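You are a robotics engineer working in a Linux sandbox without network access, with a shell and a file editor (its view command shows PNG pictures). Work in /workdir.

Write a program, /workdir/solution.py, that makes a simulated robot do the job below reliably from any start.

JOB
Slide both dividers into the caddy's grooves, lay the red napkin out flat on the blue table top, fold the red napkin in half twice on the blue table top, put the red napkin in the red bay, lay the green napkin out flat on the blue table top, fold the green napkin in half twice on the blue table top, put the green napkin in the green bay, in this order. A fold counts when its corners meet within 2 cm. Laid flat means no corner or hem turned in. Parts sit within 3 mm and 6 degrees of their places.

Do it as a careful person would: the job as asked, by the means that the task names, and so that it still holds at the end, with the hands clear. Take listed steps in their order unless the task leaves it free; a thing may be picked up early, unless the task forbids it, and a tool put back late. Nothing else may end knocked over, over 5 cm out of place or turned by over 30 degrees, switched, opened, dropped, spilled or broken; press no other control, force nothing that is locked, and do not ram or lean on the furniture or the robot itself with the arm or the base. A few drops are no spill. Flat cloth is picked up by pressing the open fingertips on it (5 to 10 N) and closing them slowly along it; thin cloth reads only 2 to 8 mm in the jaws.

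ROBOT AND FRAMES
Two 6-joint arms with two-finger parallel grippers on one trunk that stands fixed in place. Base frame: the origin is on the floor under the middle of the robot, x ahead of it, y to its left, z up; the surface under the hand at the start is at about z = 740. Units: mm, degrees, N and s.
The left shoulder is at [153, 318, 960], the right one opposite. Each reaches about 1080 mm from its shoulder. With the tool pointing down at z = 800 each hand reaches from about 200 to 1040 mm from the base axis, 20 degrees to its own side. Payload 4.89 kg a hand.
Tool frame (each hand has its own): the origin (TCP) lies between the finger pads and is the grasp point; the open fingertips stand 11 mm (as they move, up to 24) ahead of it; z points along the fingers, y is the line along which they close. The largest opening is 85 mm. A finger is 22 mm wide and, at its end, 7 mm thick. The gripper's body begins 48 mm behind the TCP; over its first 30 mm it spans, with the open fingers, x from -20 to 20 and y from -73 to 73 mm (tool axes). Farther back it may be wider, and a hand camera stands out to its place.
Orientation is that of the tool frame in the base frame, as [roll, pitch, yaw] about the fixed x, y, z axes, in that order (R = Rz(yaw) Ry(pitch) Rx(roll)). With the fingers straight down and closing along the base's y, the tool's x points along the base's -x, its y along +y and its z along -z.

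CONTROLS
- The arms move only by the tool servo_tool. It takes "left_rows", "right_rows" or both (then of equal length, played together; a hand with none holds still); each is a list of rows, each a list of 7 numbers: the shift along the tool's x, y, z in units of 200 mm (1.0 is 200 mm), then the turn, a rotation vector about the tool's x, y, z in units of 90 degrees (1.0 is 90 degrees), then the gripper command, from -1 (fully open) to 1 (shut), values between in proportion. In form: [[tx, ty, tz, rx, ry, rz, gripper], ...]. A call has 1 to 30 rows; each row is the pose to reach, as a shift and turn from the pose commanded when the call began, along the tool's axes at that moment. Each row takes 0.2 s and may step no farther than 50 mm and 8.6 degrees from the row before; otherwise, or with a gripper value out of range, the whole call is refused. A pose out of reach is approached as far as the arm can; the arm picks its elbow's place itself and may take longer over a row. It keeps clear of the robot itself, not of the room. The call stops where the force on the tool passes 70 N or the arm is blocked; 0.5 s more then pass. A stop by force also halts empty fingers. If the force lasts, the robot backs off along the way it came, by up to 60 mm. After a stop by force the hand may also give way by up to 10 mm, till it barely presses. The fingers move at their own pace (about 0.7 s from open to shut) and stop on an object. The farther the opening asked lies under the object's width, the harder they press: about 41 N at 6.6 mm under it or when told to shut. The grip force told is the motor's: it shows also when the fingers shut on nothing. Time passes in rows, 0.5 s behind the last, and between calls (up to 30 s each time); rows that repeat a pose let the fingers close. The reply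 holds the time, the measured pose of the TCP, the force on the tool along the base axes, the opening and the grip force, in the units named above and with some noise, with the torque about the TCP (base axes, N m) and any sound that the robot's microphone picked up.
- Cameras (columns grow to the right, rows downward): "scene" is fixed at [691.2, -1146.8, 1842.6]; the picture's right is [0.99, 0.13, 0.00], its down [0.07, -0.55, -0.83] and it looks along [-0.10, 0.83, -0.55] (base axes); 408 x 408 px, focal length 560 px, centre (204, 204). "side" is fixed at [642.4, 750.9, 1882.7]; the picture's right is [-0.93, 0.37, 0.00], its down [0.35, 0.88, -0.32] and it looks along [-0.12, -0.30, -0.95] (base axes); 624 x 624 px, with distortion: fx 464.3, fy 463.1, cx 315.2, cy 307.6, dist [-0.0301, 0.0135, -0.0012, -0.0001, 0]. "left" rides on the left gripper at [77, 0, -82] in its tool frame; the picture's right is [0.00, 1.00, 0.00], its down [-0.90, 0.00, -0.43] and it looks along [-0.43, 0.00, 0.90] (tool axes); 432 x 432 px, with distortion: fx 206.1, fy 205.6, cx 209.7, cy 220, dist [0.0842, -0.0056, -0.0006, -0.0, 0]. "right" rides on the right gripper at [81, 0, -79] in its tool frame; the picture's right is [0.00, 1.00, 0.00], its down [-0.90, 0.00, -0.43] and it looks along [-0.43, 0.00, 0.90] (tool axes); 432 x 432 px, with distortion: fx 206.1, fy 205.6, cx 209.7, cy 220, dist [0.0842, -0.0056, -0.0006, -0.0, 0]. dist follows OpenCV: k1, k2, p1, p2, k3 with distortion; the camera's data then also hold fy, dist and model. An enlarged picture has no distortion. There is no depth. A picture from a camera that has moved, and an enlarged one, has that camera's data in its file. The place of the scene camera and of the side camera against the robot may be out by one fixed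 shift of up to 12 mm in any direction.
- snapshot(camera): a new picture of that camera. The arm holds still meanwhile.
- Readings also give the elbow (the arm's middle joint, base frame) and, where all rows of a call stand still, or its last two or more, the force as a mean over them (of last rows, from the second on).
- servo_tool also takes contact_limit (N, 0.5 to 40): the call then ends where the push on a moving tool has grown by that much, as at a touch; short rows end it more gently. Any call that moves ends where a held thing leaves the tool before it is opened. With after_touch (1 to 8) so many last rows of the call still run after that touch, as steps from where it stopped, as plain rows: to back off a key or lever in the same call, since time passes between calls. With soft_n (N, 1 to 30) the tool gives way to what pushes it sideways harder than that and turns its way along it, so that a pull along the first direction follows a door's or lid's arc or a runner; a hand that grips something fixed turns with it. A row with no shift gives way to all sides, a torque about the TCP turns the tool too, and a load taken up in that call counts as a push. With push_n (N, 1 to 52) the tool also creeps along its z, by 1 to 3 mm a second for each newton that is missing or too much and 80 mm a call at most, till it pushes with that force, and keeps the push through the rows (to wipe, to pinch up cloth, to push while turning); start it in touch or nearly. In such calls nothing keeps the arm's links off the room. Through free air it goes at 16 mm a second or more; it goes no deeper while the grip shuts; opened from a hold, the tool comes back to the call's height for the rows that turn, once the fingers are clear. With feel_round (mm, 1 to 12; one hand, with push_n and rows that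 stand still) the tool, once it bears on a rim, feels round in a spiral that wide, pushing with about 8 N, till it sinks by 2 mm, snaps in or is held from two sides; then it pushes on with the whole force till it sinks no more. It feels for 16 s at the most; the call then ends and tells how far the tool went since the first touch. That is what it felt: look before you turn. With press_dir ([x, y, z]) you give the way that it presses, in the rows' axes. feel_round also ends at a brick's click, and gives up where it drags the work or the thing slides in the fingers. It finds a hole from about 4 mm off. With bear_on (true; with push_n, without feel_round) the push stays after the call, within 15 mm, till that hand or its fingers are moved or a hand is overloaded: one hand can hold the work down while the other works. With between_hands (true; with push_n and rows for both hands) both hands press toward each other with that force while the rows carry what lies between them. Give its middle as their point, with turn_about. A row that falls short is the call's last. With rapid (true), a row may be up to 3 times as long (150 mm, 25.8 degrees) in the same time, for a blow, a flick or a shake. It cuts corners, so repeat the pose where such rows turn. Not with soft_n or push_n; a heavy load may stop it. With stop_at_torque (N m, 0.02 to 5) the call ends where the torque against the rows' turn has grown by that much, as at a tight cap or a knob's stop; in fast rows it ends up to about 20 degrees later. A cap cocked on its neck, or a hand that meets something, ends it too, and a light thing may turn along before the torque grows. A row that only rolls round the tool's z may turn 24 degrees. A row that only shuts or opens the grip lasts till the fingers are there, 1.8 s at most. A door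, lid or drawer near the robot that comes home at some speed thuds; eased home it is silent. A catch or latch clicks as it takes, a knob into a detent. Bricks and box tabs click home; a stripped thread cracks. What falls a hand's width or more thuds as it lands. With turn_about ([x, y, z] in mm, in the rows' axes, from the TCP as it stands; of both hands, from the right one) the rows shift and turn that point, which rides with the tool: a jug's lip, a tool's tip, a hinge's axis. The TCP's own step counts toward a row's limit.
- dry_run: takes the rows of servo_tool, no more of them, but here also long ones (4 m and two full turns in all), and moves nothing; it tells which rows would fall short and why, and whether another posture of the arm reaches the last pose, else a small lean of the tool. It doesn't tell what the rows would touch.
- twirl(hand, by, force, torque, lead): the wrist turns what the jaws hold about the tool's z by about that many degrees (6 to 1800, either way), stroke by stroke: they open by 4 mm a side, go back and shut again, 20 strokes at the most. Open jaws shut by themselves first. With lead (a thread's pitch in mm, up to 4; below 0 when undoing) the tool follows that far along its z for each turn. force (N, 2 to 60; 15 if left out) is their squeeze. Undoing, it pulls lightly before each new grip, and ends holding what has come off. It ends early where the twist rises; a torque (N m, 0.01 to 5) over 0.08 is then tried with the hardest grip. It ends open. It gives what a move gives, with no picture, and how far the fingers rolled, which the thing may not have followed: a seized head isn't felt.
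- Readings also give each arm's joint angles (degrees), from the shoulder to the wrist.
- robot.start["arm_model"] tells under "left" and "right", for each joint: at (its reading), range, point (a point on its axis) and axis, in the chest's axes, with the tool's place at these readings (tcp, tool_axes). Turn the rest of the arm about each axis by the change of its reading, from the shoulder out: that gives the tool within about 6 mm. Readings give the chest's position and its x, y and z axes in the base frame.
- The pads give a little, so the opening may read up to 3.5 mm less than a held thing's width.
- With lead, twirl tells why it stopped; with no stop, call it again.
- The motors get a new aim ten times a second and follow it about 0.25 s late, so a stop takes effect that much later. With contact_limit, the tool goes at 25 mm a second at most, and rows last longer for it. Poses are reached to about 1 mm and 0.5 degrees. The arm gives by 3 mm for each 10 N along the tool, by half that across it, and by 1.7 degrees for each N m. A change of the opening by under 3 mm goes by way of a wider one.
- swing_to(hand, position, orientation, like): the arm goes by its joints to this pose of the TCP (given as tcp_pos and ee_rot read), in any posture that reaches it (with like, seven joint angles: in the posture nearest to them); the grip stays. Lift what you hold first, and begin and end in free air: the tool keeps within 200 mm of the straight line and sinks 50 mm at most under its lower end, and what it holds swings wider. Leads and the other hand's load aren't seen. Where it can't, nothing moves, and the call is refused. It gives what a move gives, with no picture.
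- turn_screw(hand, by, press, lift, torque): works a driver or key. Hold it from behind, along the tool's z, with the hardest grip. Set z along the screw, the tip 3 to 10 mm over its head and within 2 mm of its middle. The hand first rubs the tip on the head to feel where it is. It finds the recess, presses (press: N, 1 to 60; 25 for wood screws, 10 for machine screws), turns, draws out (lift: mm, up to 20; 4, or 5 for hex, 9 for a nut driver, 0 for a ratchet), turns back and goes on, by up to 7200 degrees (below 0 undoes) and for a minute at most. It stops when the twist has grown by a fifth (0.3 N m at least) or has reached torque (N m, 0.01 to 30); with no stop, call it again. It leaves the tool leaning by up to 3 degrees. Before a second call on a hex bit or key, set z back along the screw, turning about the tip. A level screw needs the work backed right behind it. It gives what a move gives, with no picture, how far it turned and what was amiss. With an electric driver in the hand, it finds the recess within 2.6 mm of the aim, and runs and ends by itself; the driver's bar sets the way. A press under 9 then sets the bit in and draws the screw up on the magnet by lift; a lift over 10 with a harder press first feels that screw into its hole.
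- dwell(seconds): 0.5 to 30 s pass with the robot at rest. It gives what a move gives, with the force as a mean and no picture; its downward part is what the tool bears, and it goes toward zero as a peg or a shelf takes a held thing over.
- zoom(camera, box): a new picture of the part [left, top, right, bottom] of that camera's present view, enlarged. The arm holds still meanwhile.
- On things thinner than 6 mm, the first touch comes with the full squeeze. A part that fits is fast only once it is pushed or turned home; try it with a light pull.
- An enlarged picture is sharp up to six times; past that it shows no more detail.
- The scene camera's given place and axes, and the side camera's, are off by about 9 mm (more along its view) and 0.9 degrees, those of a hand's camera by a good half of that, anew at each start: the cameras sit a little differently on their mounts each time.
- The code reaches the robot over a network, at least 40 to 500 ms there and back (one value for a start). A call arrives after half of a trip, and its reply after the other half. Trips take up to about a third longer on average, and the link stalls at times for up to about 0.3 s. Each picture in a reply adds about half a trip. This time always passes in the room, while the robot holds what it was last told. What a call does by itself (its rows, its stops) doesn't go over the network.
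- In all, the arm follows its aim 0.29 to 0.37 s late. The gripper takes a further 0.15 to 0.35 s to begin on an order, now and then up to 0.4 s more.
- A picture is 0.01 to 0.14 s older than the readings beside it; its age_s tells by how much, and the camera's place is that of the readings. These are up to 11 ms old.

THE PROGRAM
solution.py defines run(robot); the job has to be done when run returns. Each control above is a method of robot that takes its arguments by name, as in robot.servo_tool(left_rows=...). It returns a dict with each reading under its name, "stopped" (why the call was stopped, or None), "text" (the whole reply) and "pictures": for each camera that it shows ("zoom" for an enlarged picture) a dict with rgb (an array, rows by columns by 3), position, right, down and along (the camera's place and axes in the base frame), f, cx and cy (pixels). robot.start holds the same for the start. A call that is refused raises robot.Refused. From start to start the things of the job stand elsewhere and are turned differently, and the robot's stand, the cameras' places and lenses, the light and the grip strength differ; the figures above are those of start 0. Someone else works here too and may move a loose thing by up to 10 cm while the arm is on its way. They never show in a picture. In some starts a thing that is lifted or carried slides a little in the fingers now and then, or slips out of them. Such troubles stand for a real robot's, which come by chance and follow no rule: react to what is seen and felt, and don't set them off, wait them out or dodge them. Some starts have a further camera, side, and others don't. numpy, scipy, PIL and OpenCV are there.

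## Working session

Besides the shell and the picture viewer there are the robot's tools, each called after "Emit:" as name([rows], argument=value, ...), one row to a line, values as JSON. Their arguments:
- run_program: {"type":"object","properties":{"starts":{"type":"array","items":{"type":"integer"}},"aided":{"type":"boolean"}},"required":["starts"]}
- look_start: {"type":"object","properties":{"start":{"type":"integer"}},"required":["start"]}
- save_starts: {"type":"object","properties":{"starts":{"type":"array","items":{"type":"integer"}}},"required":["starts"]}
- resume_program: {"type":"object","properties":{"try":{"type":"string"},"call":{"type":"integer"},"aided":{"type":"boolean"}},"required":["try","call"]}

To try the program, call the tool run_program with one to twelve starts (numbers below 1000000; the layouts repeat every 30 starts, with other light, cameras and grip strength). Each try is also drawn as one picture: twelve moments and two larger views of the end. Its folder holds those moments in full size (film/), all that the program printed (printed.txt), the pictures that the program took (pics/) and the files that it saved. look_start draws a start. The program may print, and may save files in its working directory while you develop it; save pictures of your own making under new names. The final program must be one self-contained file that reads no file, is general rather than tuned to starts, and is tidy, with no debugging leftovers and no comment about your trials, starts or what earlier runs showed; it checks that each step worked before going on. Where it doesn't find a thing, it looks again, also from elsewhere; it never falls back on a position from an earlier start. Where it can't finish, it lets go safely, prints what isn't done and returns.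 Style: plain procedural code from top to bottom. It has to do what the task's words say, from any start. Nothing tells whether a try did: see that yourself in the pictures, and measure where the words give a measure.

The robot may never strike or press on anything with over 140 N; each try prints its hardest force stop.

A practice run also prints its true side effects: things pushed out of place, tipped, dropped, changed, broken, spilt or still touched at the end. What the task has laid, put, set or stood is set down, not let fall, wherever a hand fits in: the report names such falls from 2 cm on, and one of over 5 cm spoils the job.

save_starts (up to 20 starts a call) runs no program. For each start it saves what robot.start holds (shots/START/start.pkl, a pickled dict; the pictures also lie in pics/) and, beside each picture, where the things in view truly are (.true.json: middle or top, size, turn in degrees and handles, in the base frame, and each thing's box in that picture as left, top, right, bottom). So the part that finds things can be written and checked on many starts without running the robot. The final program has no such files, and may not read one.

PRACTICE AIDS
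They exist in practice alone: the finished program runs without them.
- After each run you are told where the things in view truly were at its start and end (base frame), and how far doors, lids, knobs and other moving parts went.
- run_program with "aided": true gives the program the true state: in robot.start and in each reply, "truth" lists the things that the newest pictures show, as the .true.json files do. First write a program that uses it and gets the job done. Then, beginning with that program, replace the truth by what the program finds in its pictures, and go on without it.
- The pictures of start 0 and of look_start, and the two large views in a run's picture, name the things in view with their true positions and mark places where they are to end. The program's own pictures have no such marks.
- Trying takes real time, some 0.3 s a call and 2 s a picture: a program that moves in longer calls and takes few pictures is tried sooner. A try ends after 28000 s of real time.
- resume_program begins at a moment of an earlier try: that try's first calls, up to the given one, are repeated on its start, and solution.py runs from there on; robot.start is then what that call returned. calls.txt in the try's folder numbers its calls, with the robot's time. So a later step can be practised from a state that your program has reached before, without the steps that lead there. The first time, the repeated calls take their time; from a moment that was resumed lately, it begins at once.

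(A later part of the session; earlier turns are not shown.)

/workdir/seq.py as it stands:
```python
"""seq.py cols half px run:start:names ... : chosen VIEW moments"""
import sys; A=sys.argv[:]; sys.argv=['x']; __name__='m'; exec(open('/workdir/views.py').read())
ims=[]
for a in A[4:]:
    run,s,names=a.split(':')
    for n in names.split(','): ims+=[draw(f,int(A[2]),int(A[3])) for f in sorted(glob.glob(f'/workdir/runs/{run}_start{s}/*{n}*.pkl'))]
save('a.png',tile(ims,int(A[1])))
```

Emit:
run_program(starts=[96,97,98,99,100,101,102,103,104,105,106,107], aided=true)

```text
start 96: the program ran to its end; ended at 726 s after 340 calls; force stops 0; side effects: none; picture: runs/062_start96/film.png
truly, at the start (base frame, mm): divider middle [604.0, 295.0, 766.0], turned -92.0 degrees; divider middle [694.0, 289.0, 766.0], turned -66.0 degrees; red napkin middle [474.0, 701.0, 759.0], its own corners [[462.0, 781.0, 741.0], [390.0, 682.0, 764.0], [434.0, 594.0, 741.0], [567.0, 773.0, 741.0]], 31% lying open; blue table top top [608.0, 380.0, 740.0], turned -90.0 degrees; red bay top [463.0, 45.0, 746.0], turned -90.0 degrees; green napkin middle [695.0, 691.0, 757.0], its own corners [[692.0, 796.0, 759.0], [681.0, 703.0, 741.0], [689.0, 562.0, 741.0], [729.0, 737.0, 741.0]], 25% lying open; green bay top [715.0, 45.0, 746.0], turned -90.0 degrees; table caddy middle [589.0, 45.0, 762.0], turned -90.0 degrees
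truly, at the end (base frame, mm): divider middle [566.0, 44.0, 772.0], turned -90.0 degrees; divider middle [611.0, 45.0, 772.0], turned -90.0 degrees; red napkin middle [691.0, 513.0, 758.0], its own corners [[631.0, 552.0, 741.0], [709.0, 526.0, 741.0], [656.0, 405.0, 741.0], [663.0, 601.0, 741.0]], 20% lying open; blue table top top [608.0, 380.0, 740.0], turned -90.0 degrees; red bay top [463.0, 45.0, 746.0], turned -90.0 degrees; green napkin middle [710.0, 49.0, 751.0], its own corners [[642.0, 118.0, 748.0], [650.0, 119.0, 752.0], [646.0, 117.0, 752.0], [652.0, 109.0, 747.0]], 27% lying open; green bay top [715.0, 45.0, 746.0], turned -90.0 degrees; table caddy middle [589.0, 45.0, 762.0], turned -90.0 degrees; light switch rocker middle [885.0, -200.0, 1143.0], turned to 7.0 degrees (shut -7.0, open 7.0)
truly, parts that move: light switch rocker turns from -7 (shut) to 7 (open) degrees: 7 at the start, 7 to 7 on the way, 7 at the end

start 97: the program ran to its end; ended at 760 s after 353 calls; force stops 0; side effects: napkin green is still touched; picture: runs/062_start97/film.png
truly, at the start (base frame, mm): divider middle [596.0, 352.0, 766.0], turned -74.0 degrees; divider middle [679.0, 350.0, 766.0], turned -108.0 degrees; red napkin middle [475.0, 701.0, 759.0], its own corners [[462.0, 781.0, 741.0], [390.0, 681.0, 764.0], [434.0, 593.0, 741.0], [567.0, 773.0, 741.0]], 31% lying open; blue table top top [608.0, 380.0, 740.0], turned -90.0 degrees; red bay top [463.0, 45.0, 746.0], turned -90.0 degrees; green napkin middle [695.0, 690.0, 757.0], its own corners [[692.0, 796.0, 759.0], [682.0, 703.0, 741.0], [690.0, 562.0, 741.0], [730.0, 737.0, 741.0]], 25% lying open; green bay top [715.0, 45.0, 746.0], turned -90.0 degrees; table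 caddy middle [589.0, 45.0, 762.0], turned -90.0 degrees
truly, at the end (base frame, mm): divider middle [567.0, 43.0, 772.0], turned -90.0 degrees; divider middle [611.0, 43.0, 772.0], turned -90.0 degrees; red napkin middle [450.0, 50.0, 771.0], its own corners [[413.0, 86.0, 747.0], [431.0, -9.0, 748.0], [429.0, 48.0, 747.0], [514.0, 69.0, 747.0]], 20% lying open; blue table top top [608.0, 380.0, 740.0], turned -90.0 degrees; red bay top [463.0, 44.0, 746.0], turned -90.0 degrees; green napkin middle [648.0, 453.0, 747.0], its own corners [[508.0, 562.0, 740.0], [699.0, 543.0, 745.0], [614.0, 435.0, 749.0], [585.0, 330.0, 746.0]], 58% lying open; green bay top [715.0, 44.0, 746.0], turned -90.0 degrees; table caddy middle [589.0, 44.0, 762.0], turned -90.0 degrees
truly, parts that move: light switch rocker turns from -7 (shut) to 7 (open) degrees: 7 at the start, 7 to 7 on the way, 7 at the end
cap

start 98: the program ran to its end; ended at 763 s after 318 calls; force stops 0; side effects: napkin green is still touched; picture: runs/062_start98/film.png
truly, at the start (base frame, mm): divider middle [588.0, 304.0, 766.0], turned -89.0 degrees; divider middle [694.0, 321.0, 766.0], turned -110.0 degrees; red napkin middle [475.0, 701.0, 759.0], its own corners [[462.0, 781.0, 741.0], [390.0, 681.0, 764.0], [434.0, 593.0, 741.0], [567.0, 773.0, 741.0]], 31% lying open; blue table top top [608.0, 380.0, 740.0], turned -90.0 degrees; red bay top [463.0, 45.0, 746.0], turned -90.0 degrees; green napkin middle [695.0, 690.0, 757.0], its own corners [[692.0, 796.0, 759.0], [682.0, 703.0, 741.0], [690.0, 562.0, 741.0], [730.0, 737.0, 741.0]], 25% lying open; green bay top [715.0, 45.0, 746.0], turned -90.0 degrees; table caddy middle [589.0, 45.0, 762.0], turned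 -90.0 degrees
truly, at the end (base frame, mm): divider middle [567.0, 45.0, 772.0], turned -90.0 degrees; divider middle [612.0, 45.0, 772.0], turned -90.0 degrees; red napkin middle [465.0, 44.0, 767.0], its own corners [[392.0, 73.0, 747.0], [423.0, -11.0, 747.0], [410.0, -6.0, 759.0], [521.0, 5.0, 747.0]], 19% lying open; blue table top top [608.0, 380.0, 740.0], turned -90.0 degrees; red bay top [463.0, 45.0, 746.0], turned -90.0 degrees; green napkin middle [402.0, 249.0, 992.0], its own corners [[339.0, 333.0, 919.0], [399.0, 217.0, 1112.0], [445.0, 306.0, 984.0], [466.0, 237.0, 824.0]], 11% lying open; green bay top [715.0, 45.0, 746.0], turned -90.0 degrees
truly, parts that move: light switch rocker turns from -7 (shut) to 7 (open) degrees: 7 at the start, 7 to 7 on the way, 7 at the end
cap

start 99: the program ran to its end; ended at 761 s after 330 calls; force stops 0; side effects: napkin green is still touched; picture: runs/062_start99/film.png
truly, at the start (base frame, mm): divider middle [600.0, 283.0, 766.0], turned -87.0 degrees; divider middle [685.0, 369.0, 766.0], turned -78.0 degrees; red napkin middle [475.0, 701.0, 759.0], its own corners [[462.0, 781.0, 741.0], [390.0, 681.0, 764.0], [434.0, 593.0, 741.0], [567.0, 773.0, 741.0]], 31% lying open; blue table top top [608.0, 380.0, 740.0], turned -90.0 degrees; red bay top [463.0, 45.0, 746.0], turned -90.0 degrees; green napkin middle [695.0, 690.0, 757.0], its own corners [[692.0, 796.0, 759.0], [682.0, 703.0, 741.0], [690.0, 562.0, 741.0], [730.0, 737.0, 741.0]], 25% lying open; green bay top [715.0, 45.0, 746.0], turned -90.0 degrees; table caddy middle [589.0, 45.0, 762.0], turned -90.0 degrees; light switch rocker middle [884.0, -200.0, 1143.0], turned to 7.0 degrees (shut -7.0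, open 7.0)
truly, at the end (base frame, mm): divider middle [566.0, 44.0, 772.0], turned -90.0 degrees; divider middle [611.0, 44.0, 772.0], turned -90.0 degrees; red napkin middle [457.0, 52.0, 768.0], its own corners [[419.0, 119.0, 757.0], [408.0, -10.0, 747.0], [448.0, 34.0, 747.0], [537.0, 73.0, 748.0]], 21% lying open; blue table top top [608.0, 380.0, 740.0], turned -90.0 degrees; red bay top [463.0, 45.0, 746.0], turned -90.0 degrees; green napkin middle [617.0, 431.0, 748.0], its own corners [[625.0, 460.0, 740.0], [576.0, 264.0, 743.0], [566.0, 356.0, 744.0], [665.0, 459.0, 762.0]], 32% lying open; green bay top [715.0, 45.0, 746.0], turned -90.0 degrees; table caddy middle [589.0, 45.0, 762.0], turned -90.0 degrees
truly, parts that move: light switch rocker turns from -7 (shut) to 7 (open) degrees: 7 at the start, 7 to 7 on the way, 7 at the end
cap

start 100: the program ran to its end; ended at 764 s after 345 calls; force stops 0; side effects: napkin green is still touched; picture: runs/062_start100/film.png
truly, at the start (base frame, mm): divider middle [619.0, 331.0, 766.0], turned -93.0 degrees; divider middle [549.0, 410.0, 766.0], turned -113.0 degrees; red napkin middle [475.0, 701.0, 759.0], its own corners [[462.0, 781.0, 741.0], [390.0, 681.0, 764.0], [434.0, 593.0, 741.0], [567.0, 773.0, 741.0]], 31% lying open; blue table top top [608.0, 380.0, 740.0], turned -90.0 degrees; red bay top [463.0, 45.0, 746.0], turned -90.0 degrees; green napkin middle [695.0, 690.0, 757.0], its own corners [[692.0, 796.0, 759.0], [682.0, 703.0, 741.0], [690.0, 562.0, 741.0], [730.0, 737.0, 741.0]], 25% lying open; green bay top [715.0, 45.0, 746.0], turned -90.0 degrees; table caddy middle [589.0, 45.0, 762.0], turned -90.0 degrees
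truly, at the end (base frame, mm): divider middle [611.0, 44.0, 772.0], turned -90.0 degrees; divider middle [566.0, 44.0, 772.0], turned -90.0 degrees; red napkin middle [451.0, 46.0, 772.0], its own corners [[383.0, 85.0, 747.0], [458.0, 26.0, 746.0], [446.0, 23.0, 748.0], [544.0, 81.0, 747.0]], 20% lying open; blue table top top [608.0, 380.0, 740.0], turned -90.0 degrees; red bay top [463.0, 44.0, 746.0], turned -90.0 degrees; green napkin middle [541.0, 348.0, 743.0], its own corners [[679.0, 210.0, 750.0], [652.0, 442.0, 741.0], [408.0, 496.0, 741.0], [393.0, 225.0, 748.0]], 89% lying open; green bay top [715.0, 44.0, 746.0], turned -90.0 degrees; table caddy middle [589.0, 44.0, 762.0], turned -90.0 degrees
cap

start 101: the program ran to its end; ended at 760 s after 315 calls; force stops 0; side effects: napkin green is still touched; picture: runs/062_start101/film.png
truly, at the start (base frame, mm): divider middle [574.0, 327.0, 766.0], turned -83.0 degrees; divider middle [662.0, 330.0, 766.0], turned -112.0 degrees; red napkin middle [475.0, 701.0, 759.0], its own corners [[462.0, 781.0, 741.0], [390.0, 681.0, 764.0], [434.0, 593.0, 741.0], [567.0, 773.0, 741.0]], 31% lying open; blue table top top [608.0, 380.0, 740.0], turned -90.0 degrees; red bay top [463.0, 45.0, 746.0], turned -90.0 degrees; green napkin middle [695.0, 690.0, 757.0], its own corners [[692.0, 796.0, 759.0], [682.0, 703.0, 741.0], [690.0, 562.0, 741.0], [730.0, 737.0, 741.0]], 25% lying open; green bay top [715.0, 45.0, 746.0], turned -90.0 degrees; table caddy middle [589.0, 45.0, 762.0], turned -90.0 degrees; light switch rocker middle [884.0, -200.0, 1143.0], turned to 7.0 degrees (shut -7.0, open 7.0)
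truly, at the end (base frame, mm): divider middle [569.0, 45.0, 772.0], turned -90.0 degrees; divider middle [612.0, 44.0, 772.0], turned -90.0 degrees; red napkin middle [445.0, 33.0, 773.0], its own corners [[392.0, 53.0, 747.0], [451.0, -8.0, 746.0], [428.0, 30.0, 747.0], [510.0, 47.0, 747.0]], 18% lying open; blue table top top [608.0, 380.0, 740.0], turned -90.0 degrees; red bay top [464.0, 45.0, 746.0], turned -90.0 degrees; green napkin middle [610.0, 429.0, 750.0], its own corners [[701.0, 466.0, 741.0], [649.0, 554.0, 748.0], [566.0, 327.0, 754.0], [516.0, 340.0, 741.0]], 31% lying open; green bay top [716.0, 44.0, 746.0], turned -90.0 degrees; table caddy middle [590.0, 45.0, 762.0], turned -90.0 degrees
truly, parts that move: light switch rocker turns from -7 (shut) to 7 (open) degrees: 7 at the start, 7 to 7 on the way, 7 at the end
cap

start 102: the program ran to its end; ended at 769 s after 346 calls; force stops 0; side effects: napkin green is still touched; picture: runs/062_start102/film.png
truly, at the start (base frame, mm): divider middle [574.0, 332.0, 766.0], turned -111.0 degrees; divider middle [642.0, 319.0, 766.0], turned -88.0 degrees; red napkin middle [475.0, 701.0, 759.0], its own corners [[462.0, 781.0, 741.0], [390.0, 681.0, 764.0], [434.0, 593.0, 741.0], [567.0, 773.0, 741.0]], 31% lying open; blue table top top [608.0, 380.0, 740.0], turned -90.0 degrees; red bay top [463.0, 45.0, 746.0], turned -90.0 degrees; green napkin middle [695.0, 690.0, 757.0], its own corners [[692.0, 796.0, 759.0], [682.0, 703.0, 741.0], [690.0, 562.0, 741.0], [730.0, 737.0, 741.0]], 25% lying open; green bay top [715.0, 45.0, 746.0], turned -90.0 degrees; table caddy middle [589.0, 45.0, 762.0], turned -90.0 degrees
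truly, at the end (base frame, mm): divider middle [567.0, 45.0, 772.0], turned -90.0 degrees; divider middle [612.0, 45.0, 772.0], turned -90.0 degrees; red napkin middle [455.0, 53.0, 765.0], its own corners [[448.0, 110.0, 747.0], [417.0, 27.0, 747.0], [399.0, 0.0, 748.0], [535.0, 40.0, 747.0]], 22% lying open; blue table top top [608.0, 380.0, 740.0], turned -90.0 degrees; red bay top [463.0, 44.0, 746.0], turned -90.0 degrees; green napkin middle [590.0, 423.0, 752.0], its own corners [[698.0, 419.0, 762.0], [603.0, 412.0, 741.0], [425.0, 361.0, 747.0], [572.0, 352.0, 741.0]], 29% lying open; green bay top [715.0, 44.0, 746.0], turned -90.0 degrees; table caddy middle [589.0, 44.0, 762.0], turned -90.0 degrees
truly, parts that move: light switch rocker turns from -7 (shut) to 7 (open) degrees: 7 at the start, 7 to 7 on the way, 7 at the end
cap

start 103: the program ran to its end; ended at 760 s after 327 calls; force stops 0; side effects: napkin green is still touched; picture: runs/062_start103/film.png
truly, at the start (base frame, mm): divider middle [564.0, 339.0, 766.0], turned -84.0 degrees; divider middle [627.0, 301.0, 766.0], turned -79.0 degrees; red napkin middle [474.0, 701.0, 759.0], its own corners [[462.0, 781.0, 741.0], [390.0, 682.0, 764.0], [434.0, 594.0, 741.0], [567.0, 773.0, 741.0]], 31% lying open; blue table top top [608.0, 380.0, 740.0], turned -90.0 degrees; red bay top [463.0, 45.0, 746.0], turned -90.0 degrees; green napkin middle [695.0, 691.0, 757.0], its own corners [[692.0, 796.0, 759.0], [681.0, 703.0, 741.0], [689.0, 562.0, 741.0], [729.0, 737.0, 741.0]], 25% lying open; green bay top [715.0, 45.0, 746.0], turned -90.0 degrees; table caddy middle [589.0, 45.0, 762.0], turned -90.0 degrees
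truly, at the end (base frame, mm): divider middle [568.0, 43.0, 772.0], turned -90.0 degrees; divider middle [612.0, 44.0, 772.0], turned -90.0 degrees; red napkin middle [445.0, 45.0, 775.0], its own corners [[389.0, 87.0, 747.0], [388.0, -18.0, 747.0], [393.0, 25.0, 747.0], [484.0, 48.0, 747.0]], 18% lying open; blue table top top [608.0, 380.0, 740.0], turned -90.0 degrees; red bay top [464.0, 43.0, 746.0], turned -90.0 degrees; green napkin middle [425.0, 226.0, 981.0], its own corners [[354.0, 287.0, 929.0], [453.0, 224.0, 805.0], [407.0, 236.0, 905.0], [417.0, 249.0, 1109.0]], 14% lying open; green bay top [716.0, 43.0, 746.0], turned -90.0 degrees
truly, parts that move: light switch rocker turns from -7 (shut) to 7 (open) degrees: 7 at the start, 7 to 7 on the way, 7 at the end
cap

start 104: the program ran to its end; ended at 762 s after 312 calls; force stops 0; side effects: napkin green is still touched; picture: runs/062_start104/film.png
truly, at the start (base frame, mm): divider middle [595.0, 321.0, 766.0], turned -98.0 degrees; divider middle [680.0, 402.0, 766.0], turned -63.0 degrees; red napkin middle [475.0, 701.0, 759.0], its own corners [[462.0, 781.0, 741.0], [390.0, 681.0, 764.0], [434.0, 593.0, 741.0], [567.0, 773.0, 741.0]], 31% lying open; blue table top top [608.0, 380.0, 740.0], turned -90.0 degrees; red bay top [463.0, 45.0, 746.0], turned -90.0 degrees; green napkin middle [695.0, 690.0, 757.0], its own corners [[692.0, 796.0, 759.0], [682.0, 703.0, 741.0], [690.0, 562.0, 741.0], [730.0, 737.0, 741.0]], 25% lying open; green bay top [715.0, 45.0, 746.0], turned -90.0 degrees; table caddy middle [589.0, 45.0, 762.0], turned -90.0 degrees
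truly, at the end (base frame, mm): divider middle [567.0, 44.0, 772.0], turned -90.0 degrees; divider middle [611.0, 44.0, 772.0], turned -90.0 degrees; red napkin middle [456.0, 58.0, 772.0], its own corners [[476.0, 69.0, 746.0], [427.0, 42.0, 747.0], [407.0, 25.0, 751.0], [543.0, 97.0, 747.0]], 18% lying open; blue table top top [608.0, 380.0, 740.0], turned -90.0 degrees; red bay top [463.0, 45.0, 746.0], turned -90.0 degrees; green napkin middle [565.0, 413.0, 748.0], its own corners [[424.0, 288.0, 741.0], [535.0, 415.0, 741.0], [699.0, 497.0, 741.0], [527.0, 378.0, 741.0]], 36% lying open; green bay top [715.0, 45.0, 746.0], turned -90.0 degrees; table caddy middle [589.0, 45.0, 762.0], turned -90.0 degrees
cap

start 105: the program ran to its end; ended at 762 s after 325 calls; force stops 0; side effects: napkin green is still touched; picture: runs/062_start105/film.png
truly, at the start (base frame, mm): divider middle [561.0, 316.0, 766.0], turned -89.0 degrees; divider middle [643.0, 269.0, 766.0], turned -89.0 degrees; red napkin middle [475.0, 701.0, 759.0], its own corners [[462.0, 781.0, 741.0], [390.0, 681.0, 764.0], [434.0, 593.0, 741.0], [567.0, 773.0, 741.0]], 31% lying open; blue table top top [608.0, 380.0, 740.0], turned -90.0 degrees; red bay top [463.0, 45.0, 746.0], turned -90.0 degrees; green napkin middle [695.0, 690.0, 757.0], its own corners [[692.0, 796.0, 759.0], [682.0, 703.0, 741.0], [690.0, 562.0, 741.0], [730.0, 737.0, 741.0]], 25% lying open; green bay top [715.0, 45.0, 746.0], turned -90.0 degrees; table caddy middle [589.0, 45.0, 762.0], turned -90.0 degrees
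truly, at the end (base frame, mm): divider middle [567.0, 45.0, 772.0], turned -90.0 degrees; divider middle [611.0, 45.0, 772.0], turned -90.0 degrees; red napkin middle [453.0, 39.0, 772.0], its own corners [[384.0, 57.0, 747.0], [452.0, 7.0, 748.0], [450.0, 44.0, 747.0], [534.0, 65.0, 747.0]], 20% lying open; blue table top top [608.0, 380.0, 740.0], turned -90.0 degrees; red bay top [463.0, 44.0, 746.0], turned -90.0 degrees; green napkin middle [611.0, 442.0, 749.0], its own corners [[578.0, 348.0, 743.0], [676.0, 499.0, 741.0], [508.0, 460.0, 777.0], [470.0, 341.0, 752.0]], 47% lying open; green bay top [715.0, 44.0, 746.0], turned -90.0 degrees; table caddy middle [589.0, 44.0, 762.0], turned -90.0 degrees
truly, parts that move: light switch rocker turns from -7 (shut) to 7 (open) degrees: 7 at the start, 7 to 7 on the way, 7 at the end
cap

start 106: the program ran to its end; ended at 760 s after 318 calls; force stops 0; side effects: napkin green is still touched; picture: runs/062_start106/film.png
truly, at the start (base frame, mm): divider middle [599.0, 335.0, 766.0], turned -80.0 degrees; divider middle [688.0, 300.0, 766.0], turned -100.0 degrees; red napkin middle [475.0, 701.0, 759.0], its own corners [[462.0, 781.0, 741.0], [390.0, 681.0, 764.0], [434.0, 593.0, 741.0], [567.0, 773.0, 741.0]], 31% lying open; blue table top top [608.0, 380.0, 740.0], turned -90.0 degrees; red bay top [463.0, 45.0, 746.0], turned -90.0 degrees; green napkin middle [695.0, 690.0, 757.0], its own corners [[692.0, 796.0, 759.0], [682.0, 703.0, 741.0], [690.0, 562.0, 741.0], [730.0, 737.0, 741.0]], 25% lying open; green bay top [715.0, 45.0, 746.0], turned -90.0 degrees; table caddy middle [589.0, 45.0, 762.0], turned -90.0 degrees; light switch rocker middle [884.0,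 -200.0, 1143.0], turned to 7.0 degrees (shut -7.0, open 7.0)
truly, at the end (base frame, mm): divider middle [567.0, 45.0, 772.0], turned -90.0 degrees; divider middle [611.0, 46.0, 772.0], turned -90.0 degrees; red napkin middle [455.0, 40.0, 775.0], its own corners [[372.0, 59.0, 748.0], [460.0, 7.0, 747.0], [458.0, 44.0, 747.0], [547.0, 73.0, 747.0]], 20% lying open; blue table top top [608.0, 380.0, 740.0], turned -90.0 degrees; red bay top [463.0, 45.0, 746.0], turned -90.0 degrees; green napkin middle [775.0, 285.0, 940.0], its own corners [[762.0, 171.0, 976.0], [754.0, 200.0, 991.0], [792.0, 455.0, 946.0], [798.0, 253.0, 950.0]], 17% lying open; green bay top [715.0, 45.0, 746.0], turned -90.0 degrees; table caddy middle [589.0, 45.0, 762.0], turned -90.0 degrees; light switch rocker middle [884.0, -200.0, 1143.0], turned to 7.0 degrees (shut -7.0, open 7.0)
truly, parts that move: light switch rocker turns from -7 (shut) to 7 (open) degrees: 7 at the start, 7 to 7 on the way, 7 at the end
cap

start 107: the program ran to its end; ended at 761 s after 359 calls; force stops 0; side effects: none; picture: runs/062_start107/film.png
truly, at the start (base frame, mm): divider middle [601.0, 302.0, 766.0], turned -90.0 degrees; divider middle [686.0, 345.0, 766.0], turned -95.0 degrees; red napkin middle [475.0, 701.0, 759.0], its own corners [[462.0, 781.0, 741.0], [390.0, 681.0, 764.0], [434.0, 593.0, 741.0], [567.0, 773.0, 741.0]], 31% lying open; blue table top top [608.0, 380.0, 740.0], turned -90.0 degrees; red bay top [463.0, 45.0, 746.0], turned -90.0 degrees; green napkin middle [695.0, 690.0, 757.0], its own corners [[692.0, 796.0, 759.0], [682.0, 703.0, 741.0], [690.0, 562.0, 741.0], [730.0, 737.0, 741.0]], 25% lying open; green bay top [715.0, 45.0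, 746.0], turned -90.0 degrees; table caddy middle [589.0, 45.0, 762.0], turned -90.0 degrees
truly, at the end (base frame, mm): divider middle [564.0, 32.0, 772.0], turned -88.0 degrees; divider middle [609.0, 33.0, 772.0], turned -88.0 degrees; red napkin middle [445.0, 29.0, 769.0], its own corners [[378.0, 52.0, 747.0], [414.0, -5.0, 748.0], [390.0, -35.0, 752.0], [500.0, 48.0, 747.0]], 22% lying open; blue table top top [608.0, 380.0, 740.0], turned -90.0 degrees; red bay top [461.0, 28.0, 746.0], turned -88.0 degrees; green napkin middle [515.0, 351.0, 742.0], its own corners [[671.0, 203.0, 744.0], [635.0, 478.0, 741.0], [363.0, 500.0, 746.0], [383.0, 212.0, 741.0]], 97% lying open; green bay top [712.0, 38.0, 746.0], turned -88.0 degrees; table caddy middle [587.0, 33.0, 762.0], turned -88.0 degrees
cap
```

Emit:
run_program(starts=[1000], aided=true)

```text
start 1000: the program ran to its end; ended at 0 s after 0 calls; force stops 0; side effects: none; picture: runs/063_start1000/film.png
truly, at the start (base frame, mm): divider middle [619.0, 331.0, 766.0], turned -93.0 degrees; divider middle [549.0, 410.0, 766.0], turned -113.0 degrees; red napkin middle [475.0, 701.0, 759.0], its own corners [[462.0, 781.0, 741.0], [390.0, 681.0, 764.0], [434.0, 593.0, 741.0], [567.0, 773.0, 741.0]], 31% lying open; blue table top top [608.0, 380.0, 740.0], turned -90.0 degrees; red bay top [463.0, 45.0, 746.0], turned -90.0 degrees; green napkin middle [695.0, 690.0, 757.0], its own corners [[692.0, 796.0, 759.0], [682.0, 703.0, 741.0], [690.0, 562.0, 741.0], [730.0, 737.0, 741.0]], 25% lying open; green bay top [715.0, 45.0, 746.0], turned -90.0 degrees; table caddy middle [589.0, 45.0, 762.0], turned -90.0 degrees; light switch rocker middle [884.0, -200.0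, 1143.0], turned to 7.0 degrees (shut -7.0, open 7.0)
truly, at the end (base frame, mm): divider middle [619.0, 331.0, 766.0], turned -93.0 degrees; divider middle [549.0, 410.0, 766.0], turned -113.0 degrees; red napkin middle [475.0, 701.0, 759.0], its own corners [[462.0, 781.0, 741.0], [390.0, 681.0, 764.0], [434.0, 593.0, 741.0], [567.0, 773.0, 741.0]], 31% lying open; blue table top top [608.0, 380.0, 740.0], turned -90.0 degrees; red bay top [463.0, 45.0, 746.0], turned -90.0 degrees; green napkin middle [695.0, 690.0, 757.0], its own corners [[692.0, 796.0, 759.0], [682.0, 703.0, 741.0], [690.0, 562.0, 741.0], [730.0, 737.0, 741.0]], 25% lying open; green bay top [715.0, 45.0, 746.0], turned -90.0 degrees; table caddy middle [589.0, 45.0, 762.0], turned -90.0 degrees; light switch rocker middle [884.0, -200.0, 1143.0], turned to 7.0 degrees (shut -7.0, open 7.0)
truly, parts that move: light switch rocker turns from -7 (shut) to 7 (open) degrees: 7 at the start, 7 to 7 on the way, 7 at the end
```

```bash
cd /workdir; head -1 runs/062_start96/log.txt runs/063_start1000/log.txt; python3 brief.py 062 | cut -c1-620
```

```text
==> runs/062_start96/log.txt <==
WALL 1797978831.6431236

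==> runs/063_start1000/log.txt <==
WALL 1797982006.6535347
#96g 01_heap@180:.26 r159 hems[100.  81.] t0.18/0.32 02_draw:.31 g16/52/45 p6.0 03_kite:.25 w45 L334 [0. 0.] 04_kite:.22 w180 L334 [96. 69.] 05_kite:.17 w-90 L305 [ 52. 150.] g16/52/45 p5.7 06_kite:.28 w45 L391 [157.  45.] p5.5 07_tria:.48 p2.1 08_laid:.9 r246 NEAR p0.0/2.1 p0.1 p1.5 09_laid:1.01 r2 c4 c4 c0 c5 14_flat:1.01 r1 p2.0/5.4 15_stri@537:.52 <5,5> STOP:slip 16_alon:.47 a1 r1 [ 1. -2.] s3.3 17_pack:.27 <<11>> STOP:slip 18_edge:.25 a45 [ 2. -2.] s4.4 19_bay:None <<13>> 20_bay:None <<13>> DONE fish2118 PUT fish210
#97g 01_heap@362:.26 r161 hems[98. 81.] t0.19/0.32 02_draw:.32 g16/52/45 p1.4 03_kite:.14 w180 L317 [137.  45.] 04_kite:.18 w-90 L324 [ 37. 126.] 05_kite:.22 w45 L315 [135.  93.] g58/18/-45 p2.0 06_kite:.19 w-45 L350 [0. 0.] 07_kite:.16 w180 L309 [0. 0.] 08_kite:.31 w-90 L366 [0. 0.] p4.8 09_tria:.56 p2.0 10_laid:.89 r67 NEAR p1.6/1.8 11_laid:.93 r21 FAR p2.0/7.5 STOP:slip PUT 
     12_heap@738:.67 r40 NEAR p0.0/2.4
#98g 01_heap@183:.26 r160 hems[100.  81.] t0.18/0.33 02_draw:.32 g16/52/45 p1.6 03_kite:.19 w-90 L301 [ 87. 102.] 04_kite:.27 w45 L329 [63. 43.] 05_kite:.25 w180 L331 [154.  42.] p1.8 06_tria:.5 p2.0 
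     07_heap@366:.57 r379 hems[66. 66.] t0.27/0.03 08_draw:.35 g40/40/0 p7.7 09_kite:.3 w0 L352 [0. 0.] 10_kite:.18 w180 L323 [0. 0.] 11_kite:.21 w-90 L311 [0. 0.] g40/40/0 p1.0 p6.0 12_kite:.25 w0 L333 [45. 51.] p1.7 13_tria:.45 p2.4 
     14_heap@606:.53 r329 hems[48. 78.] t0.75/0.68 g40/40/0 p1.4 15_kite:.24 w0 L269 [0. 0.] 16_kite:.32 w180 L303 [57. 30.] 17_kite:.24 w-90 L302 [0. 0.] g40/40/0 p3.6 18_kite:.28 w0 L303 [48. 57.]
#99g 01_heap@184:.26 r158 hems[98. 81.] t0.19/0.26 02_draw:.32 g16/52/45 p4.1 03_kite:.24 w45 L366 [0. 0.] 04_kite:.17 w180 L293 [0. 0.] 05_kite:.19 w-90 L308 [0. 0.] g40/40/0 p1.8 06_kite:.28 w0 L341 [62. 66.] p3.8 07_tria:.3 PUT 
     08_heap@425:.33 r153 hems[48. 93.] t0.71/0.26 g16/52/45 p4.3 09_kite:.11 w45 L268 [0. 0.] 10_kite:.09 w180 L260 [36. 42.] 11_kite:.04 w-90 L202 [0. 0.] g40/40/0 p0.0 p2.0 12_kite:.26 w0 L366 [ 51. 125.] p3.3 13_tria:.5 p3.5 p0.0 p0.1 p0.0 PUT 
     14_heap@668:.49 r324 hems[0. 0.] t0.71/0.68 g40/40/0 p2.1 15_kite:.32 w0 L291 [75. 56.] 16_kite:.27 w180 L303 [57. 66.] 17_kite:.18 w-90 L279 [0. 0.]
#100g 01_heap@182:.26 r159 hems[98. 83.] t0.21/0.29 02_draw:.32 g16/52/45 p3.9 03_kite:.16 w180 L318 [86. 69.] 04_kite:.15 w-90 L295 [61. 67.] 05_kite:.19 w45 L324 [0. 0.] p2.3 06_tria:.29 p3.2 
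     07_heap@362:.43 r281 hems[0. 0.] t0.25/0.38 g40/40/0 p6.9 08_kite:.14 w0 L294 [138.  42.] 09_kite:.12 w180 L279 [ 45. 144.] 10_kite:.1 w-90 L260 [ 42. 114.] g16/52/45 p0.0 p1.4 11_kite:.21 w45 L345 [78. 66.] p0.1 p7.7 12_tria:.39 p2.4 13_laid:.83 r339 NEAR p0.1/2.0 p1.8 14_laid:.97 r29 c3 c3 c11 18_side:.25 h10.8 S c11 20_side:.27 h8.8 S c9 22_side:.27 h9.5 S c10 c15 25_side:.23 h8.0
#101g 01_heap@199:.26 r161 hems[100.  83.] t0.20/0.31 02_draw:.32 g16/52/45 p1.6 STOP:slip PUT 
     03_heap@255:.22 r134 hems[0. 0.] t0.67/0.25 g40/40/0 p4.5 04_kite:.12 w0 L261 [0. 0.] 05_kite:.09 w180 L231 [0. 0.] 06_kite:.11 w-90 L265 [0. 0.] g40/40/0 p2.0 07_kite:.25 w0 L340 [30. 89.] 08_kite:.23 w180 L307 [0. 0.] 09_kite:.21 w-90 L327 [0. 0.] p1.7 10_tria:.49 p2.4 
     11_heap@517:.53 r336 hems[0. 0.] t0.54/0.13 g40/40/0 p6.4 12_kite:.13 w0 L278 [0. 0.] 13_kite:.11 w180 L287 [0. 0.] 14_kite:.13 w-90 L257 [0. 0.] g40/40/0 p4.3 15_kite:.19 w0 L268 [0. 0.] 16_kite:.29 w180 L288 [0. 0.] 17_kite:.13 w-90 L260 [0. 0.] g40/40/0 p3.8
#102g 01_heap@374:.26 r161 hems[100.  83.] t0.19/0.30 02_draw:.32 g16/52/45 p4.9 03_kite:.16 w45 L287 [0. 0.] 04_kite:.2 w180 L330 [0. 0.] 05_kite:.19 w-90 L312 [0. 0.] g40/40/0 p0.3 p1.1 STOP:slip PUT 
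     06_heap@545:.26 r160 hems[63. 36.] t0.36/0.25 07_draw:.3 g40/40/0 p2.1 08_kite:.06 w0 L209 [0. 0.] 09_kite:.08 w180 L246 [ 36. 105.] 10_kite:.13 w-90 L271 [0. 0.] STOP:slip g40/40/0 p6.3 11_kite:.17 w0 L298 [42. 57.] 12_kite:.22 w180 L296 [62. 59.] 13_kite:.16 w-90 L310 [60. 49.] g62/22/0
#103g 01_heap@200:.26 r161 hems[100.  80.] t0.18/0.31 02_draw:.32 g16/52/45 p5.0 03_kite:.25 w180 L328 [132.  31.] 04_kite:.17 w-90 L329 [31. 61.] 05_kite:.2 w45 L340 [131.  33.] p2.2 06_tria:.3 PUT 
     07_heap@389:.37 r210 hems[98. 62.] t0.20/0.71 g58/18/-45 p0.0 p0.0 PUT 
     08_heap@430:.37 r211 hems[0. 0.] t0.25/0.37 g40/40/0 p6.0 09_kite:.2 w0 L303 [0. 0.] 10_kite:.24 w180 L310 [0. 0.] 11_kite:.21 w-90 L314 [0. 0.] p3.7 12_tria:.43 STOP:reach leftthe arm would meet the oth PUT STOP:reach rightthe arm would meet the ot STOP:reach rightthe arm would meet the ot 
     13_heap@573:.44 r197 hems[149. 156.] t0.72/0.76 g16/52/45 p5.3 14_kite:.28 w45 L312 [0. 0.] 15_kite:.31 w180 L329 [164. 174.] p1.9 16_tria:.4 PUT 
     17_heap@711:.55 r272 hems[ 89. 126.] t0.71/0.69 g16/52/45 p4.7 18_kite:.29 w45 L324 [0. 0.]
#104g 01_heap@202:.26 r156 hems[100.  81.] t0.21/0.35 02_draw:.32 g62/22/0 p6.0 03_kite:.22 w-90 L312 [0. 0.] 04_kite:.18 w45 L322 [0. 0.] 05_kite:.29 w180 L339 [72. 63.] p2.1 06_tria:.43 p1.8 
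     07_heap@398:.47 r251 hems[227. 164.] t0.56/0.54 g58/18/-45 p2.2 08_kite:.22 w-45 L315 [0. 0.] 09_kite:.21 w180 L323 [0. 0.] 10_kite:.19 w-90 L321 [0. 0.] p6.3 11_tria:.39 p0.0 p1.6 
     12_heap@575:.61 r353 hems[161.  75.] t0.59/0.60 g58/18/-45 p2.0 13_kite:.28 w-45 L321 [0. 0.] 14_kite:.21 w180 L265 [0. 0.] 15_kite:.24 w-90 L315 [0. 0.] p2.2 16_tria:.48 STOP:reach leftthe arm would meet the oth PUT STOP:reach rightthe arm would meet the ot STOP:reach rightthe arm would meet the ot 
     17_heap@720:.49 r124 hems[183. 185.] t0.66/0.57 g16/52/45 p6.2 18_kite:.21 w45 L354 [51. 63.]
#105g 01_heap@169:.26 r158 hems[98. 81.] t0.15/0.33 02_draw:.32 g16/52/45 p2.1 03_kite:.31 w45 L360 [61. 88.] 04_kite:.19 w180 L310 [0. 0.] 05_kite:.22 w-90 L331 [120.  39.] p1.8 06_tria:.46 p1.8 
     07_heap@336:.58 r252 hems[ 99. 158.] t0.75/0.74 g16/52/45 p1.4 08_kite:.42 w45 L349 [0. 0.] 09_kite:.35 w180 L322 [0. 0.] 10_kite:.22 w-90 L281 [0. 0.] g40/40/0 p0.0 p2.0 11_kite:.35 w0 L292 [ 52. 147.] 12_kite:.28 w180 L265 [46. 51.] 13_kite:.12 w-90 L261 [87. 24.] g62/22/0 p4.9 p8.4 14_kite:.1 w0 L221 [0. 0.] 15_kite:.1 w180 L218 [0. 0.] 16_kite:.06 w-90 L182 [0. 0.] p2.8 17_tria:.18 PUT 
     18_heap@712:.41 r284 hems[0. 0.] t0.64/0.56 g40/40/0 p4.5 19_kite:.32 w0 L297 [0. 0.] 20_kite:.27 w180 L276 [0. 0.]
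#106g 01_heap@183:.26 r160 hems[100.  81.] t0.17/0.31 02_draw:.32 g16/52/45 p4.3 03_kite:.23 w180 L322 [84. 46.] 04_kite:.19 w-90 L309 [ 30. 150.] 05_kite:.26 w45 L363 [ 31. 168.] p2.1 06_tria:.48 p3.8 
     07_heap@361:.53 r355 hems[69. 49.] t0.75/0.77 g62/22/0 p3.1 08_kite:.08 w0 L230 [0. 0.] 09_kite:.08 w180 L225 [0. 0.] 10_kite:.13 w-90 L269 [31. 46.] g40/40/0 p1.2 STOP:slip PUT 
     11_heap@491:.21 r127 hems[0. 0.] t0.28/0.20 g40/40/0 p4.5 12_kite:.07 w0 L224 [0. 0.] PUT 
     13_heap@564:.22 r124 hems[42. 45.] t0.45/0.17 g40/40/0 p1.9 14_kite:.21 w0 L284 [45. 45.] 15_kite:.23 w180 L277 [0. 0.] 16_kite:.13 w-90 L284 [0. 0.] g40/40/0 p3.7 17_kite:.18 w0 L336 [0. 0.] 18_kite:.32 w180 L326 [0. 0.] 19_kite:.22 w-90 L317 [0. 0.] p3.1
#107g 01_heap@169:.26 r160 hems[100.  81.] t0.20/0.33 02_draw:.32 g16/52/45 p1.6 STOP:slip PUT 
     03_heap@218:.23 r140 hems[0. 0.] t0.22/0.33 g40/40/0 p1.6 04_kite:.09 w0 L241 [0. 0.] 05_kite:.1 w180 L258 [0. 0.] 06_kite:.08 w-90 L241 [0. 0.] g40/40/0 p1.5 07_kite:.17 w0 L293 [65. 34.] 08_kite:.12 w180 L258 [0. 0.] 09_kite:.13 w-90 L267 [0. 0.] g40/40/0 p2.3 10_kite:.17 w0 L319 [ 42. 102.] p3.6 11_tria:.4 p2.0 12_laid:.96 r26 c5 c20 15_side:.28 h0.8 I c14 17_side:.28 h2.2 U1.5^8 c7 19_side:.29 h0.8 U2.5^4 c16 c5 c26 23_side:.24 h5.2 S c18 25_side:.25 h6.5 S c10 27_side:.24 h4.5 I c17 29_flat:.98 r13 NEAR p1.6/1.6 30_laid:1.01 r0 c1 c19 33_side:.27 h4.0 I c19 35_side:.35 h4.5
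```

```bash
cd /workdir; grep -l rapid runs/*/solution.py src*/*.py e*.py 2>/dev/null | head; ls runs/062_start96 | head -60
```

```text
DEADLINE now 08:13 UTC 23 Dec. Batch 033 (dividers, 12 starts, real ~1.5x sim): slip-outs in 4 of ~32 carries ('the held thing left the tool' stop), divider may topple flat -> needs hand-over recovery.
Divider pivots in jaws (<6 N at one end) -> 12 deg trap. Held/seated divider hides felt inner edges -> measure caddy with empty hand above the middle. Table touch with shut fingers gave one 70 N spike -> dropped (table z=740 always).
Arm static error up to 1-3 mm after a move (no ringing), settle needs a loop. Overexposed cameras exist (start 3 left).
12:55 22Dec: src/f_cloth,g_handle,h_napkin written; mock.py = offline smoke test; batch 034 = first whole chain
01_heap.pkl
02_drawn.pkl
03_kite.pkl
04_kite.pkl
05_kite.pkl
06_kite.pkl
07_triangle.pkl
08_laid.pkl
09_laid.pkl
10_corner.pkl
11_corner.pkl
12_corner.pkl
13_corner.pkl
14_flat.pkl
15_strip.pkl
16_along.pkl
17_packet.pkl
18_edge.pkl
19_bay.pkl
20_bay.pkl
calls.txt
film
film.png
log.txt
pics
printed.txt
solution.py
```

```bash
cd /workdir; python3 seq.py 4 150 400 062:96:01_heap,02_drawn 062:97:02_drawn 062:98:02_drawn 062:99:02_drawn 062:100:02_drawn 062:101:02_drawn 062:102:02_drawn 062:103:02_drawn 062:105:02_drawn 062:106:02_drawn 062:107:02_drawn
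```

```text
(no output)
```

View /workdir/v/a.png

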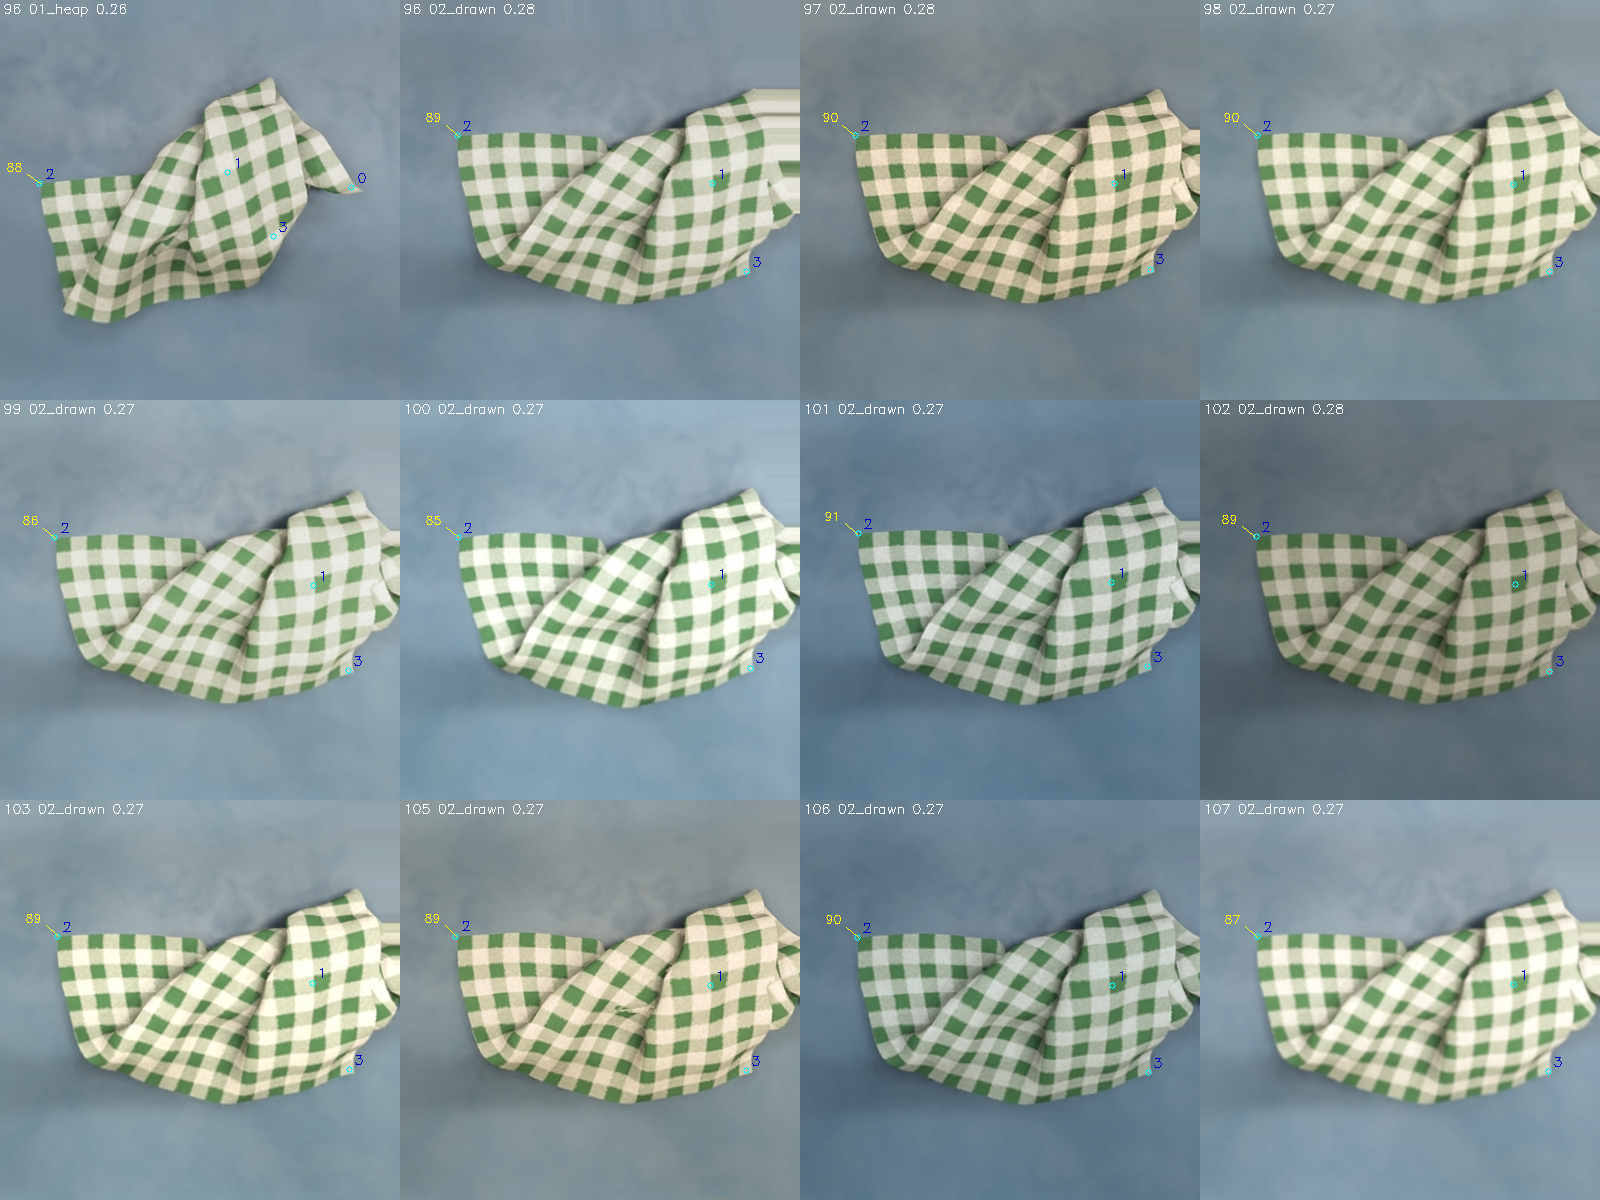

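```bash
cd /workdir; python3 seq.py 6 210 290 061:84:19_kite,20_tri,21_laid 061:87:14_kite,15_tri,16_laid 061:88:17_kite,18_tri,19_laid 061:90:17_kite,18_tri,19_laid 061:91:30_kite,31_tri,32_laid 061:93:34_kite,35_tri,36_laid 061:94:28_kite,29_tri,30_laid 062:98:05_kite,06_tri,07_heap 062:105:05_kite,06_tri,07_heap 062:106:05_kite,06_tri,07_heap
```

```text
(no output)
```

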